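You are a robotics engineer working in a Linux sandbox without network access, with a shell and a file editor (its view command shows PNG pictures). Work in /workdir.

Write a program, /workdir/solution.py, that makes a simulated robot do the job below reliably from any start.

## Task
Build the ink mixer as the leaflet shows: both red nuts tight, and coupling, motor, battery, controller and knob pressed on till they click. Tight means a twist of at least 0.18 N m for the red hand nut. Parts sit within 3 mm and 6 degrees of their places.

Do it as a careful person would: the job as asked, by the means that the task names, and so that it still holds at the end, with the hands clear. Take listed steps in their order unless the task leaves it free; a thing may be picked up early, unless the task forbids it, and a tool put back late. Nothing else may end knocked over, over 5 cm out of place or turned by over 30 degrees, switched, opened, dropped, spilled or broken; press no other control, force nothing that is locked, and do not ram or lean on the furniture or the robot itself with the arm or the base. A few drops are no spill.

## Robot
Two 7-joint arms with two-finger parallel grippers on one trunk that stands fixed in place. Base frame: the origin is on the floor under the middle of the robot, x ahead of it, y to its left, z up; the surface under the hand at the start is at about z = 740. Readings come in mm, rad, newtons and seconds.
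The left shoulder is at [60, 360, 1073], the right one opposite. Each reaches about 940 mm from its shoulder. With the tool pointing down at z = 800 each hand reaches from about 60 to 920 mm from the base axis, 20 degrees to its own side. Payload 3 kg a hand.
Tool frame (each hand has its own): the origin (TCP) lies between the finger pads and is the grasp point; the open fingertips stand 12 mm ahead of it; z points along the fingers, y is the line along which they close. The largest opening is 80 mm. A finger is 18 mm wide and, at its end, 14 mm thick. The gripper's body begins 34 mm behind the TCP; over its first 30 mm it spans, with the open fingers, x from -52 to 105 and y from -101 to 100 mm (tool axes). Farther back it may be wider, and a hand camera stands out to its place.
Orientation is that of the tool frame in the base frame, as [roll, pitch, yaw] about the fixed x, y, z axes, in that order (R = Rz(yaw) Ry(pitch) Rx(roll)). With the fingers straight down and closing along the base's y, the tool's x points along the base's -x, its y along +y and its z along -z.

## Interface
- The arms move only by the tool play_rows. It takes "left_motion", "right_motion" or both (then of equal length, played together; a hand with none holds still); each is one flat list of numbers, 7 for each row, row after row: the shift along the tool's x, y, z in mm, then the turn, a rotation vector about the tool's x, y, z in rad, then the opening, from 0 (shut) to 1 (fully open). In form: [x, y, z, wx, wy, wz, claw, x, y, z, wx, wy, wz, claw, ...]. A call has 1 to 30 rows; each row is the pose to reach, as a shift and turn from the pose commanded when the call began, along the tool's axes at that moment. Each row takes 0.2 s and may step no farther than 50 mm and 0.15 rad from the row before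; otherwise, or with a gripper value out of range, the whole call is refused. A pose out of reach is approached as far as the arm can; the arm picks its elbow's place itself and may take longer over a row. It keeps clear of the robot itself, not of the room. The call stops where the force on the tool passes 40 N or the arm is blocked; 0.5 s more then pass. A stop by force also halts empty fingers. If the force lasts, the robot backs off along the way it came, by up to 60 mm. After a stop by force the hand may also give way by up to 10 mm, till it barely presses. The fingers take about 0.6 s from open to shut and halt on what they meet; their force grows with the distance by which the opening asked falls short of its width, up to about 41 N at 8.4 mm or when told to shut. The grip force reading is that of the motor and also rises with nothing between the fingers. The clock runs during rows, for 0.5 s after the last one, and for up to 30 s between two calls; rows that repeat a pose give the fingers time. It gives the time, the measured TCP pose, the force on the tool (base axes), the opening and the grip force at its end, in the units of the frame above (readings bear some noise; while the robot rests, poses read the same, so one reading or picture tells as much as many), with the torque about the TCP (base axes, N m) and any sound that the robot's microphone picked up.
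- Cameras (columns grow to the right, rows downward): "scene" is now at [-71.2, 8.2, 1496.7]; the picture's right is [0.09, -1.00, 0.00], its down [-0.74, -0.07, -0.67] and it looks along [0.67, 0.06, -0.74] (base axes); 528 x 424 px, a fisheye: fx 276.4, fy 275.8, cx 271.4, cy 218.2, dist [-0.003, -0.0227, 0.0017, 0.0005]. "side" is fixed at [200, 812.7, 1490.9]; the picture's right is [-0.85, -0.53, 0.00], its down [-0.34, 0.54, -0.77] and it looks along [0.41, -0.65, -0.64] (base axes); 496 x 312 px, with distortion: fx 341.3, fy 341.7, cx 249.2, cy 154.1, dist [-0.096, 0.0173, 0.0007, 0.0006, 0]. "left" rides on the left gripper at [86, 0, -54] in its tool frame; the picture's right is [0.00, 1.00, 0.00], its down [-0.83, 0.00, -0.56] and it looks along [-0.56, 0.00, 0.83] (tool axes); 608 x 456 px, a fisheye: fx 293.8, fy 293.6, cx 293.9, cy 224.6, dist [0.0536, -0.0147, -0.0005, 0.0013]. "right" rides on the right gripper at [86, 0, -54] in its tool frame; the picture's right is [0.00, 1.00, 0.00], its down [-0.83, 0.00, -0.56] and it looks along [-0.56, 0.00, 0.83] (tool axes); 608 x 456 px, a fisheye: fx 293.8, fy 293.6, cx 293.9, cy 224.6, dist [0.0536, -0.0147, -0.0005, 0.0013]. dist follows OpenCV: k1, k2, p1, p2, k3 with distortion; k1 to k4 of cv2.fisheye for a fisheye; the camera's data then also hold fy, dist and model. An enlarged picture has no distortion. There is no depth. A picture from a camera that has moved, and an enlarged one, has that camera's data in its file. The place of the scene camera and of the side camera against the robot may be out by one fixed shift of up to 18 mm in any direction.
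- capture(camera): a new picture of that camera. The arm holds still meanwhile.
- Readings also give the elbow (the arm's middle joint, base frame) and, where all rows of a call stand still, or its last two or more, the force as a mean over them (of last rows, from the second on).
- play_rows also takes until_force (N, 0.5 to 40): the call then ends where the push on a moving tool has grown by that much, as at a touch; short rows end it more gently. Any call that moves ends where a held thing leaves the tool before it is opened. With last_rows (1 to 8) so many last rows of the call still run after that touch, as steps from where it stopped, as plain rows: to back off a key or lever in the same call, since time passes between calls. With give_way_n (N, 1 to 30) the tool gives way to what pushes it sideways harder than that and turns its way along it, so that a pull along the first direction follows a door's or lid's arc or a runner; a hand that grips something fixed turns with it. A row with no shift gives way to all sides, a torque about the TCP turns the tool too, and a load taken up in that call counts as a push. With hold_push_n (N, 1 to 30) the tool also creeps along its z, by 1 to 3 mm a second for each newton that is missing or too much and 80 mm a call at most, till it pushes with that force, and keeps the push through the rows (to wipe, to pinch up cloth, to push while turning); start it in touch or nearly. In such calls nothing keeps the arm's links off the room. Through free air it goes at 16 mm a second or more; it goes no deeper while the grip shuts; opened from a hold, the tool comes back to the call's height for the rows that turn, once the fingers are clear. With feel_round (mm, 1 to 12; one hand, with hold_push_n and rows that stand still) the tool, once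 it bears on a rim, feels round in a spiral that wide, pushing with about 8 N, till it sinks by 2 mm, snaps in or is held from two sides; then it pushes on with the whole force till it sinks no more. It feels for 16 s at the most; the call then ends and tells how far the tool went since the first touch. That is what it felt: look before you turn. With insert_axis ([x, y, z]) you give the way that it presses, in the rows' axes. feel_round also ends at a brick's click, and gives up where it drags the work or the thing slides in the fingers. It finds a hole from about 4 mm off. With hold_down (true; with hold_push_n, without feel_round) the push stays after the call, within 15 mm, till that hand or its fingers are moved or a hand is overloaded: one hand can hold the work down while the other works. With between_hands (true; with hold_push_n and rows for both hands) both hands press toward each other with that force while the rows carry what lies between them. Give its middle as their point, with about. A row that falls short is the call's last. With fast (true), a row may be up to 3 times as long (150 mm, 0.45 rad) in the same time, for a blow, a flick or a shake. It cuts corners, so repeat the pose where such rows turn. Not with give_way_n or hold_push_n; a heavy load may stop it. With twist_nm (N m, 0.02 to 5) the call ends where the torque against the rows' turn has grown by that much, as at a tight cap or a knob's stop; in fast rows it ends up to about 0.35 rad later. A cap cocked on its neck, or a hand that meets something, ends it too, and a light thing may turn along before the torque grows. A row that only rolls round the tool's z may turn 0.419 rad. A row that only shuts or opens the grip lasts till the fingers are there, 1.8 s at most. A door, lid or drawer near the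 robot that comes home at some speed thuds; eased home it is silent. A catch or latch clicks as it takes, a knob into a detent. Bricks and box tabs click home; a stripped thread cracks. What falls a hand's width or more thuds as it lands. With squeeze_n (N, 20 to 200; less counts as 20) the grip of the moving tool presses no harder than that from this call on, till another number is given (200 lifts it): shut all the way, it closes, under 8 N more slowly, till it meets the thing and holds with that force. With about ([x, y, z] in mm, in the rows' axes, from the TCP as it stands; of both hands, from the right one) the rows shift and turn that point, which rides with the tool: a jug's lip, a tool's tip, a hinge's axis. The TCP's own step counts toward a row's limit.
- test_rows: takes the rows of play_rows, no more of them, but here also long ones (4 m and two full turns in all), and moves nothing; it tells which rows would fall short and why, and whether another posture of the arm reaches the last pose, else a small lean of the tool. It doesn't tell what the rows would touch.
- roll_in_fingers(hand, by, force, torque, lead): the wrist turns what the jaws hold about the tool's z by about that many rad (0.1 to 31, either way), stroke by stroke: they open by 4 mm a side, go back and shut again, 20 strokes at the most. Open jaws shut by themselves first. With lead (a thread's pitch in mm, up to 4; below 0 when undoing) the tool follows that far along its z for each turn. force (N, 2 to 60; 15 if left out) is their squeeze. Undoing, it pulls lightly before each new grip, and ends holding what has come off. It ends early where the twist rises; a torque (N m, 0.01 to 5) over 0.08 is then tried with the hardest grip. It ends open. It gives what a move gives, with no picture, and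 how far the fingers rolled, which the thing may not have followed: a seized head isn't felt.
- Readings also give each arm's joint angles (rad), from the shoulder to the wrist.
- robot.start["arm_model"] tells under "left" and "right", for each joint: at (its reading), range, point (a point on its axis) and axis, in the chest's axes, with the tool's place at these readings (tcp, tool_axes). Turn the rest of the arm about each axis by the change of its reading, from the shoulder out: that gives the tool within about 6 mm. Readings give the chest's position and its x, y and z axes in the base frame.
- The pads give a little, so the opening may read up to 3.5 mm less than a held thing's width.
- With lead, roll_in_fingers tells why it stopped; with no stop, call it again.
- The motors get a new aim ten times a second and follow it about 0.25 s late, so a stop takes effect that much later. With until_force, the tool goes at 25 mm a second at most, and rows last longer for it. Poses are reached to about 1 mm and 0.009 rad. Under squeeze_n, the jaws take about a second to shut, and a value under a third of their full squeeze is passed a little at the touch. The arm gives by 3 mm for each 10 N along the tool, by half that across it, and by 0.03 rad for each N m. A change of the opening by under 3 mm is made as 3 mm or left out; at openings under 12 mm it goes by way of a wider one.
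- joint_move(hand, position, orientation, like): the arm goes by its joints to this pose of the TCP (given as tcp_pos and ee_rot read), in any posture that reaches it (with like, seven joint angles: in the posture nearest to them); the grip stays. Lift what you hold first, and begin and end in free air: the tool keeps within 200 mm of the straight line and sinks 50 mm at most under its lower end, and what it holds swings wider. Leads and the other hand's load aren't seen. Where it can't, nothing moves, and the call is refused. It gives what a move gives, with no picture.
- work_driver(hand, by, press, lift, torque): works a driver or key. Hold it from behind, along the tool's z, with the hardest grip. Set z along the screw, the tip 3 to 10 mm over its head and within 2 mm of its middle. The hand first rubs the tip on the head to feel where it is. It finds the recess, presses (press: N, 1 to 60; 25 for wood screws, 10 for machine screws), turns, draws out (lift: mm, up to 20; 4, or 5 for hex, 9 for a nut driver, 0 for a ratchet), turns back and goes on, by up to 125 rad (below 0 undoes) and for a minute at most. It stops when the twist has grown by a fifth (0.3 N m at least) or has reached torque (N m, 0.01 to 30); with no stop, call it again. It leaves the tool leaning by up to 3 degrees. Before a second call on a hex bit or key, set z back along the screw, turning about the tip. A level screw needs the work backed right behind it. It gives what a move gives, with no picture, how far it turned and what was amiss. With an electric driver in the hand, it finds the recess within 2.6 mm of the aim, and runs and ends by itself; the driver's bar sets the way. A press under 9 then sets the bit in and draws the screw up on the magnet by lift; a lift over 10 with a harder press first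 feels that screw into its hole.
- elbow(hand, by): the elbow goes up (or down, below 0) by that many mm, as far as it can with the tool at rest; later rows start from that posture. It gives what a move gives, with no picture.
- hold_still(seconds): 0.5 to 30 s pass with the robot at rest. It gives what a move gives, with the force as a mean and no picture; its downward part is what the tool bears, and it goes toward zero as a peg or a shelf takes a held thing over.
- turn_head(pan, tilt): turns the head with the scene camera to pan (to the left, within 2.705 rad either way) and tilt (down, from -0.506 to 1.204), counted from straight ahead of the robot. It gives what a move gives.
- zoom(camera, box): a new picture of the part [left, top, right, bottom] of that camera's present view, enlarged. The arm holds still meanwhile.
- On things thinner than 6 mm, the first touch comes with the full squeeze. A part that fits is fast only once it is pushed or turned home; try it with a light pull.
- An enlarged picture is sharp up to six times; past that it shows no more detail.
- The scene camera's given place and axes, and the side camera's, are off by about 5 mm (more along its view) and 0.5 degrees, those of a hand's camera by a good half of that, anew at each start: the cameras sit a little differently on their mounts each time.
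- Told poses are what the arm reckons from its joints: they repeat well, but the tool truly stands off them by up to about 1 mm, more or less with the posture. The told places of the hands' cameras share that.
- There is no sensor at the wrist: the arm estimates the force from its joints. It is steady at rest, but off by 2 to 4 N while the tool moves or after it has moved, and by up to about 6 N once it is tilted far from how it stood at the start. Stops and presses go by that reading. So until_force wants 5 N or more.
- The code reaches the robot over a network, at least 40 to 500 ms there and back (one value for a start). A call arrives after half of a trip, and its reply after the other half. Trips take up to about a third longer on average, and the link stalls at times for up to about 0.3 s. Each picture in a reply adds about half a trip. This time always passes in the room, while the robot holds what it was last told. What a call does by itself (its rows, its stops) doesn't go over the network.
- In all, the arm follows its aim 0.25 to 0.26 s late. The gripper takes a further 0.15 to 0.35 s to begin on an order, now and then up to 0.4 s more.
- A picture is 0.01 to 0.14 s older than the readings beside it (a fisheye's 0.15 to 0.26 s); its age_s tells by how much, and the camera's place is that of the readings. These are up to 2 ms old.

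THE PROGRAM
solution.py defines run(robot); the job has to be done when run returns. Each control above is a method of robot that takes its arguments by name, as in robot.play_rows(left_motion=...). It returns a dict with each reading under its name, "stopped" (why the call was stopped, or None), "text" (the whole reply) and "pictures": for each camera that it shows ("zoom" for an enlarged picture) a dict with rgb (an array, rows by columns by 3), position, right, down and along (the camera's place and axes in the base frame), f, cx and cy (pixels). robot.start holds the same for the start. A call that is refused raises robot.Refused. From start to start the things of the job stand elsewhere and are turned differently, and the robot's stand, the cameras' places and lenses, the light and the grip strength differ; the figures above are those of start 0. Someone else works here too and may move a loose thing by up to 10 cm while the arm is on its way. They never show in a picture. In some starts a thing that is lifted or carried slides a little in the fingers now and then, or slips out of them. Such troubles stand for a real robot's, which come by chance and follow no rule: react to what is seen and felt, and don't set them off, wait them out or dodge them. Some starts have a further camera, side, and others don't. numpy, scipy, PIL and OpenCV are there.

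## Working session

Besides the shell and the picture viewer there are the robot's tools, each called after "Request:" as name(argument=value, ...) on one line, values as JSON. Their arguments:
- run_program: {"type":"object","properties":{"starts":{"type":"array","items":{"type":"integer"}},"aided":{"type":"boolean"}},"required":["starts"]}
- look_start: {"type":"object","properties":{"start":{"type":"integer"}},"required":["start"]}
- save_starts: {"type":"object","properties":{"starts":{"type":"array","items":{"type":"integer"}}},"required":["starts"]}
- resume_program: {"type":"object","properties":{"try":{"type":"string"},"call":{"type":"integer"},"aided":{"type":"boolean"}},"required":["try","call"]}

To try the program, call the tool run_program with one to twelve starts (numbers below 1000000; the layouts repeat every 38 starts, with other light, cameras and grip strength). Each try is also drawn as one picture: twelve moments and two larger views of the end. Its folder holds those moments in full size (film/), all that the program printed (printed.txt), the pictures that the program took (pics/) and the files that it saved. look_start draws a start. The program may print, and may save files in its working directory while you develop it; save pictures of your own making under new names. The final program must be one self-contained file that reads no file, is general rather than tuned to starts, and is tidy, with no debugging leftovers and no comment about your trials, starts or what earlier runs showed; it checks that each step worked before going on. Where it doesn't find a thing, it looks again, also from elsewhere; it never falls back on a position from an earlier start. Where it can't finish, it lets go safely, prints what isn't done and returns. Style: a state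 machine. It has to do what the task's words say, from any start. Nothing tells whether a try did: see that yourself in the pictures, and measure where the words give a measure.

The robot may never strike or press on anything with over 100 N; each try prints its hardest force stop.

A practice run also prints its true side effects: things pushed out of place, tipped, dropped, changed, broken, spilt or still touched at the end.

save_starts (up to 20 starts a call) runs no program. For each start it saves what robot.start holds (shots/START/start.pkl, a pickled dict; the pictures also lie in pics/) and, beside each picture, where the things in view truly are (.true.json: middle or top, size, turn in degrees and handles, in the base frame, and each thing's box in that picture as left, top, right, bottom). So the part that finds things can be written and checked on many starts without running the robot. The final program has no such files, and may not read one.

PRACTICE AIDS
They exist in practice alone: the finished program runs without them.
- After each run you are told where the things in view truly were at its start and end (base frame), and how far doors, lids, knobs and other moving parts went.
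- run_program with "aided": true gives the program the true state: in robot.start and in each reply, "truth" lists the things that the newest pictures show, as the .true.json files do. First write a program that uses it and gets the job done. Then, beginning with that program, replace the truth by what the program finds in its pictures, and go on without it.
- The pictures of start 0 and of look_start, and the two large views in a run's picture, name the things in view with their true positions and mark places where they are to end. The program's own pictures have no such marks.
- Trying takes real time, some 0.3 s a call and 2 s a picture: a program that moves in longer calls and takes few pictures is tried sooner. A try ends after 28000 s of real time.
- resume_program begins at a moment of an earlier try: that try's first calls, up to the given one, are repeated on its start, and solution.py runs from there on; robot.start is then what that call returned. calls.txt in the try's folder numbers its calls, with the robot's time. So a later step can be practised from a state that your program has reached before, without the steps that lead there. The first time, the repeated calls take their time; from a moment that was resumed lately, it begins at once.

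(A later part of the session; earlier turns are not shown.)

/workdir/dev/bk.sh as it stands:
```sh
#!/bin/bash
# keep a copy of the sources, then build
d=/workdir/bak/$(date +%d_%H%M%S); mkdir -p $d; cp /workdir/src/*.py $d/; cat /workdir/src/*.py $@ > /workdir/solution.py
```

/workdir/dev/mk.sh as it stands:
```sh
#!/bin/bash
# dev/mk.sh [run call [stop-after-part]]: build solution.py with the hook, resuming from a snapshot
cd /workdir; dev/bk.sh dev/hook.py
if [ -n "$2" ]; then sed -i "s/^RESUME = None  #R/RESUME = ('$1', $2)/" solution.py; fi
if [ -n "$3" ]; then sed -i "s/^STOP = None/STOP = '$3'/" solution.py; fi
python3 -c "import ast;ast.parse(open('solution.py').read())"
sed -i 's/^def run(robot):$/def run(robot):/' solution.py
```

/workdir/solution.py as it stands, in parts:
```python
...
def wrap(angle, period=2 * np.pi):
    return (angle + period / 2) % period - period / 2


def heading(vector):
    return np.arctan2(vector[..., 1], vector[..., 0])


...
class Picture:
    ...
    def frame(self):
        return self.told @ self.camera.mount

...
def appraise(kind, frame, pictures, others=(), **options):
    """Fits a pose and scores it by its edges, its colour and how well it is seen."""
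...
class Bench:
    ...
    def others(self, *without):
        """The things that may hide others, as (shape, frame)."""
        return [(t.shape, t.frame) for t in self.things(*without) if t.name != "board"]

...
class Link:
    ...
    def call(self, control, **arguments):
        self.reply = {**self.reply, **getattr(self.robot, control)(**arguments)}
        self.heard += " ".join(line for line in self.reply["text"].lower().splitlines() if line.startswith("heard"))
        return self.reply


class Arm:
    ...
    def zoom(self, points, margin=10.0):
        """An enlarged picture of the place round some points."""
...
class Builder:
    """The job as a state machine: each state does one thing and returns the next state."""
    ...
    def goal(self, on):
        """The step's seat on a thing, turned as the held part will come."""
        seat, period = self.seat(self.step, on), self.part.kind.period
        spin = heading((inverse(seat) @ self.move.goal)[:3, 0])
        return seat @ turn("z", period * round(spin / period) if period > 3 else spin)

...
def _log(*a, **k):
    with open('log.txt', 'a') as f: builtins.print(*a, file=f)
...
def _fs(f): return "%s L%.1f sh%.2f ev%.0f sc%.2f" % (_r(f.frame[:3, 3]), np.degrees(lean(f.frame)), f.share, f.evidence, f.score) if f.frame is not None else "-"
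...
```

Request:
resume_program(try="015_start0", call=211)

```text
start 0: the program ran to its end; ended at 1017 s after 21 calls; force stops 0; side effects: none; picture: runs/020_start0/film.png
truly, at the start (base frame, mm): mixer stand middle [709.0, 102.0, 801.0], turned -167.0 degrees; mixing beaker middle [799.0, 522.0, 783.0], turned 94.0 degrees; stirring paddle middle [684.0, 415.0, 806.0], turned -123.0 degrees; splash lid middle [867.0, 407.0, 756.0], turned 59.0 degrees; spacer tube middle [625.0, 567.0, 792.0], turned -34.0 degrees; spacer tube middle [676.0, 553.0, 792.0], turned -61.0 degrees; mixer bridge middle [805.0, -150.0, 756.0], turned -90.0 degrees; shaft bush middle [750.0, 426.0, 756.0], turned 81.0 degrees; red hand nut middle [564.0, -79.0, 757.0], turned 150.0 degrees; red hand nut middle [591.0, -243.0, 757.0], turned 105.0 degrees; drive coupling middle [578.0, 416.0, 757.0], turned 74.0 degrees; mixer motor middle [614.0, 288.0, 772.0], turned 84.0 degrees; battery pack middle [680.0, -69.0, 763.0], turned -170.0 degrees; speed controller middle [665.0, -123.0, 763.0], turned -176.0 degrees; speed knob middle [468.0, -173.0, 749.0], turned 24.0 degrees; mixer parts board middle [730.0, -175.0, 744.0], turned -90.0 degrees
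truly, at the end (base frame, mm): mixer stand middle [565.0, 101.0, 801.0], turned -164.0 degrees; mixing beaker middle [574.0, 104.0, 789.0], turned 95.0 degrees; stirring paddle middle [574.0, 103.0, 816.0], turned -119.0 degrees; splash lid middle [574.0, 104.0, 826.0], turned 45.0 degrees; spacer tube middle [493.0, 81.0, 798.0], turned -33.0 degrees; spacer tube middle [637.0, 122.0, 798.0], turned -60.0 degrees; mixer bridge middle [565.0, 101.0, 850.0], turned -164.0 degrees; shaft bush middle [574.0, 103.0, 852.0], turned 65.0 degrees; red hand nut middle [564.0, -79.0, 757.0], turned 150.0 degrees; red hand nut middle [637.0, 122.0, 868.0], turned 174.0 degrees; drive coupling middle [578.0, 416.0, 757.0], turned 74.0 degrees; mixer motor middle [677.0, 286.0, 772.0], turned -2.0 degrees; battery pack middle [680.0, -69.0, 763.0], turned -170.0 degrees; speed controller middle [665.0, -123.0, 763.0], turned -176.0 degrees; speed knob middle [468.0, -173.0, 749.0], turned 24.0 degrees; mixer parts board middle [730.0, -175.0, 744.0], turned -90.0 degrees
```

```bash
cd /workdir && grep -v "#" runs/020_start0/log.txt | cut -c1-400
```

```text
[211] t710 release nut
  look tight [638.5, 121.1, 853.6] L0.7 sh0.88 ev58 sc0.53 yaw -0.052
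grip [637.3, 121.2, 874.0] j7 -2.35 F [1.2, 2.0, 2.3] M [0.26, -0.07, 0.27] w 27.0 [] 
undo [637.3, 121.2, 874.0] j7 -2.35 F [-0.9, -0.8, 3.6] M [-0.13, 0.08, 0.11] w 26.8 [] 
undo [637.3, 121.2, 874.0] j7 -2.36 F [-1.4, -1.7, 4.0] M [0.12, 0.05, -0.03] w 26.8 [] 
undo [637.4, 121.2, 874.0] j7 -2.37 F [0.3, 0.4, 2.5] M [0.47, -0.01, 0.07] w 26.8 [] 
undo [637.4, 121.2, 874.0] j7 -2.38 F [0.8, 1.5, 2.5] M [-0.06, 0.05, -0.05] w 26.8 [] 
undo [637.4, 121.2, 874.0] j7 -2.39 F [-0.9, -0.9, 3.5] M [0.02, 0.05, -0.16] w 26.8 [] 
undo [637.4, 121.2, 874.0] j7 -2.40 F [-0.4, -0.2, 2.4] M [0.35, 0.0, -0.17] w 26.8 [] 
undo [637.4, 121.3, 874.0] j7 -2.41 F [0.8, 1.8, 2.7] M [0.23, -0.11, -0.1] w 26.8 [] 
undo [637.4, 121.2, 874.0] j7 -2.41 F [-1.2, -1.7, 3.9] M [0.36, 0.06, -0.17] w 26.8 [] 
  look undone [638.3, 121.4, 853.7] L0.7 sh0.88 ev59 sc0.52 yaw -0.046
roll.3 [638.5, 120.6, 873.2] j7 -1.85 F [0.0, -1.5, 2.3] M [0.35, -0.03, 0.13] w 42.4 ['fingers rolled: 9.791', 'strokes: 8'] {'stopped': None, 'time': 789.4, 'fingers rolled': 9.791, 'strokes': 8, '3.93 times; it has an f, cx and cy of its own': ''}
  look 0.3 [638.7, 119.9, 853.7] L0.5 sh0.91 ev61 sc0.53 yaw -0.061
roll.3 [637.4, 120.8, 872.4] j7 -1.36 F [-0.3, -0.9, 2.1] M [0.18, 0.03, 0.08] w 42.4 ['fingers rolled: 4.643', 'strokes: 4', 'stopped: the twist at the wrist rose to the torque asked for'] {'stopped': 'the twist at the wrist rose to the torque asked for', 'time': 818.9, 'fingers rolled': 4.643, 'strokes': 4, '3.93 times; it has an f, cx and cy of its own': '', '3.94 times; it has an f, cx and cy 
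  look 0.3 [637.9, 119.5, 853.7] L0.3 sh0.89 ev59 sc0.51 yaw -0.077
rollback [637.1, 121.2, 875.4] j7 -3.36 F [0.9, -0.5, 1.7] M [0.15, 0.04, 0.07] w 41.9 ['fingers rolled: -14.678', 'strokes: 7'] {'stopped': None, 'time': 894.2, 'fingers rolled': -14.678, 'strokes': 7, '3.93 times; it has an f, cx and cy of its own': '', '3.94 times; it has an f, cx and cy of its own': '', '3.88 times; it has an f, cx and cy of its own': ''}
rollback [637.1, 121.8, 878.0] j7 -3.37 F [0.9, -0.3, 2.1] M [0.2, 0.08, -0.02] w 41.9 ['fingers rolled: -12.566', 'strokes: 5'] {'stopped': None, 'time': 956.4, 'fingers rolled': -12.566, 'strokes': 5, '3.93 times; it has an f, cx and cy of its own': '', '3.94 times; it has an f, cx and cy of its own': '', '3.88 times; it has an f, cx and cy of its own': ''}
rollback [637.3, 121.0, 885.7] j7 -3.38 F [1.1, -0.9, 1.7] M [0.28, 0.07, -0.04] w 26.8 ['fingers rolled: -12.566', 'strokes: 5', 'stopped: it has come off its thread and is still held'] {'stopped': 'it has come off its thread and is still held', 'time': 1015.7, 'fingers rolled': -12.566, 'strokes': 5, '3.93 times; it has an f, cx and cy of its own': '', '3.94 times; it has an f, cx and cy of its 
up [637.6, 120.5, 905.8] j7 -3.38 F [-0.5, -1.1, 2.4] M [0.24, -0.07, 0.11] w 39.8 [] 
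```

```bash
cd /workdir && cat > dev/x5.py <<'E'


def _x(self):
    arm = self.arm
    def look(tag):
        p = arm.zoom(self.part.points); f = appraise(self.part.kind, self.part.frame, [p], self.bench.others(self.part)); _log("  look", tag, _fs(f), "yaw %.3f" % wrap(heading(f.frame[:3, 0]), np.pi / 3))
        t = self.link.reply.get("truth"); t = t["things"] if isinstance(t, dict) else t
        _log([{k: v for k, v in e.items() if k not in ("box", "size")} for e in t if "nut" in e["name"] and e["centre"][2] > 800])
    self.part.frame = self.goal("stand")
    for torque in (0.1, 0.2, 0.25, 0.3, 0.4):
        r = self.link.call("roll_in_fingers", hand=arm.side, by=8, lead=1.25, torque=torque); look(str(torque))
    return None
_x.__name__ = "screw"
Builder.screw = _x
E
dev/mk.sh 015_start0 208; cat dev/x5.py >> solution.py
```

```text
(no output)
```

Request:
resume_program(try="015_start0", call=210, aided=true)

```text
start 0: the program ran to its end; ended at 790 s after 10 calls; force stops 0; side effects: none; picture: runs/021_start0/film.png
truly, at the start (base frame, mm): mixer stand middle [709.0, 102.0, 801.0], turned -167.0 degrees; mixing beaker middle [799.0, 522.0, 783.0], turned 94.0 degrees; stirring paddle middle [684.0, 415.0, 806.0], turned -123.0 degrees; splash lid middle [867.0, 407.0, 756.0], turned 59.0 degrees; spacer tube middle [625.0, 567.0, 792.0], turned -34.0 degrees; spacer tube middle [676.0, 553.0, 792.0], turned -61.0 degrees; mixer bridge middle [805.0, -150.0, 756.0], turned -90.0 degrees; shaft bush middle [750.0, 426.0, 756.0], turned 81.0 degrees; red hand nut middle [564.0, -79.0, 757.0], turned 150.0 degrees; red hand nut middle [591.0, -243.0, 757.0], turned 105.0 degrees; drive coupling middle [578.0, 416.0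, 757.0], turned 74.0 degrees; mixer motor middle [614.0, 288.0, 772.0], turned 84.0 degrees; battery pack middle [680.0, -69.0, 763.0], turned -170.0 degrees; speed controller middle [665.0, -123.0, 763.0], turned -176.0 degrees; speed knob middle [468.0, -173.0, 749.0], turned 24.0 degrees; mixer parts board middle [730.0, -175.0, 744.0], turned -90.0 degrees
truly, at the end (base frame, mm): mixer stand middle [565.0, 101.0, 801.0], turned -164.0 degrees; mixing beaker middle [574.0, 104.0, 789.0], turned 95.0 degrees; stirring paddle middle [574.0, 103.0, 816.0], turned -119.0 degrees; spacer tube middle [493.0, 81.0, 798.0], turned -33.0 degrees; spacer tube middle [637.0, 122.0, 798.0], turned -60.0 degrees; mixer bridge middle [565.0, 101.0, 850.0], turned -164.0 degrees; shaft bush middle [574.0, 103.0, 852.0], turned 65.0 degrees; red hand nut middle [564.0, -79.0, 757.0], turned 150.0 degrees; red hand nut middle [637.0, 122.0, 861.0], turned 58.0 degrees; drive coupling middle [578.0, 416.0, 757.0], turned 74.0 degrees; mixer motor middle [677.0, 286.0, 772.0], turned -2.0 degrees; battery pack middle [680.0, -69.0, 763.0], turned -170.0 degrees; speed controller middle [665.0, -123.0, 763.0], turned -176.0 degrees; speed knob middle [468.0, -173.0, 749.0], turned 24.0 degrees; mixer parts board middle [730.0, -175.0, 744.0], turned -90.0 degrees; mixer parts board middle [725.0, 421.0, 752.0], turned -91.0 degrees
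```

```bash
cd /workdir; cat runs/021_start0/log.txt | cut -c1-330
```

```text
[208] t642 screw nut
     #209 r hand=right by=8 lead=1.25 torqu=0.1 at [637.0, 120.9, 873.8] F[1.0, 0.0, 2.0] w43.7 fingers rolled: 3.229 | strokes: 4 | stopped: the twist at the wrist rose to the torque asked for
  look 0.1 [636.5, 119.9, 853.5] L0.4 sh0.88 ev57 sc0.51 yaw 0.305
[{'name': 'red hand nut', 'centre': [637.0, 122.0, 861.0], 'yaw': 77.0, 'tilt': 0, 'foot_top_z': [852.0, 870.0]}]
     #211 r hand=right by=8 lead=1.25 torqu=0.2 at [636.9, 120.8, 873.6] F[1.0, 0.0, 2.0] w43.2 fingers rolled: 0.297 | strokes: 2 | stopped: the twist at the wrist rose to the torque asked for
  look 0.2 [635.9, 120.3, 853.6] L0.5 sh0.88 ev59 sc0.47 yaw 0.203
[{'name': 'red hand nut', 'centre': [637.0, 122.0, 861.0], 'yaw': 71.0, 'tilt': 0, 'foot_top_z': [852.0, 870.0]}]
     #213 r hand=right by=8 lead=1.25 torqu=0.25 at [636.8, 120.7, 873.5] F[1.0, -0.0, 3.0] w42.1 fingers rolled: 0.035 | strokes: 2 | stopped: the twist at the wrist rose to the torque asked for
  look 0.25 [635.8, 120.5, 853.5] L0.3 sh0.88 ev58 sc0.48 yaw 0.059
[{'name': 'red hand nut', 'centre': [637.0, 122.0, 861.0], 'yaw': 63.0, 'tilt': 0, 'foot_top_z': [852.0, 870.0]}]
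     #215 r hand=right by=8 lead=1.25 torqu=0.3 at [636.8, 121.0, 874.1] F[0.0, -0.0, 3.0] w42.1 fingers rolled: 3.63 | strokes: 5 | stopped: the twist at the wrist rose to the torque asked for
  look 0.3 [635.7, 120.8, 853.5] L0.5 sh0.86 ev56 sc0.47 yaw -0.029
[{'name': 'red hand nut', 'centre': [637.0, 122.0, 861.0], 'yaw': 59.0, 'tilt': 0, 'foot_top_z': [852.0, 870.0]}]
     #217 r hand=right by=8 lead=1.25 torqu=0.4 at [637.4, 120.3, 873.6] F[1.0, -1.0, 2.0] w42.6 fingers rolled: 7.994 | strokes: 4
  look 0.4 [637.1, 119.6, 853.4] L0.1 sh0.90 ev61 sc0.51 yaw -0.040
[{'name': 'red hand nut', 'centre': [637.0, 122.0, 861.0], 'yaw': 58.0, 'tilt': 0, 'foot_top_z': [852.0, 870.0]}]
```

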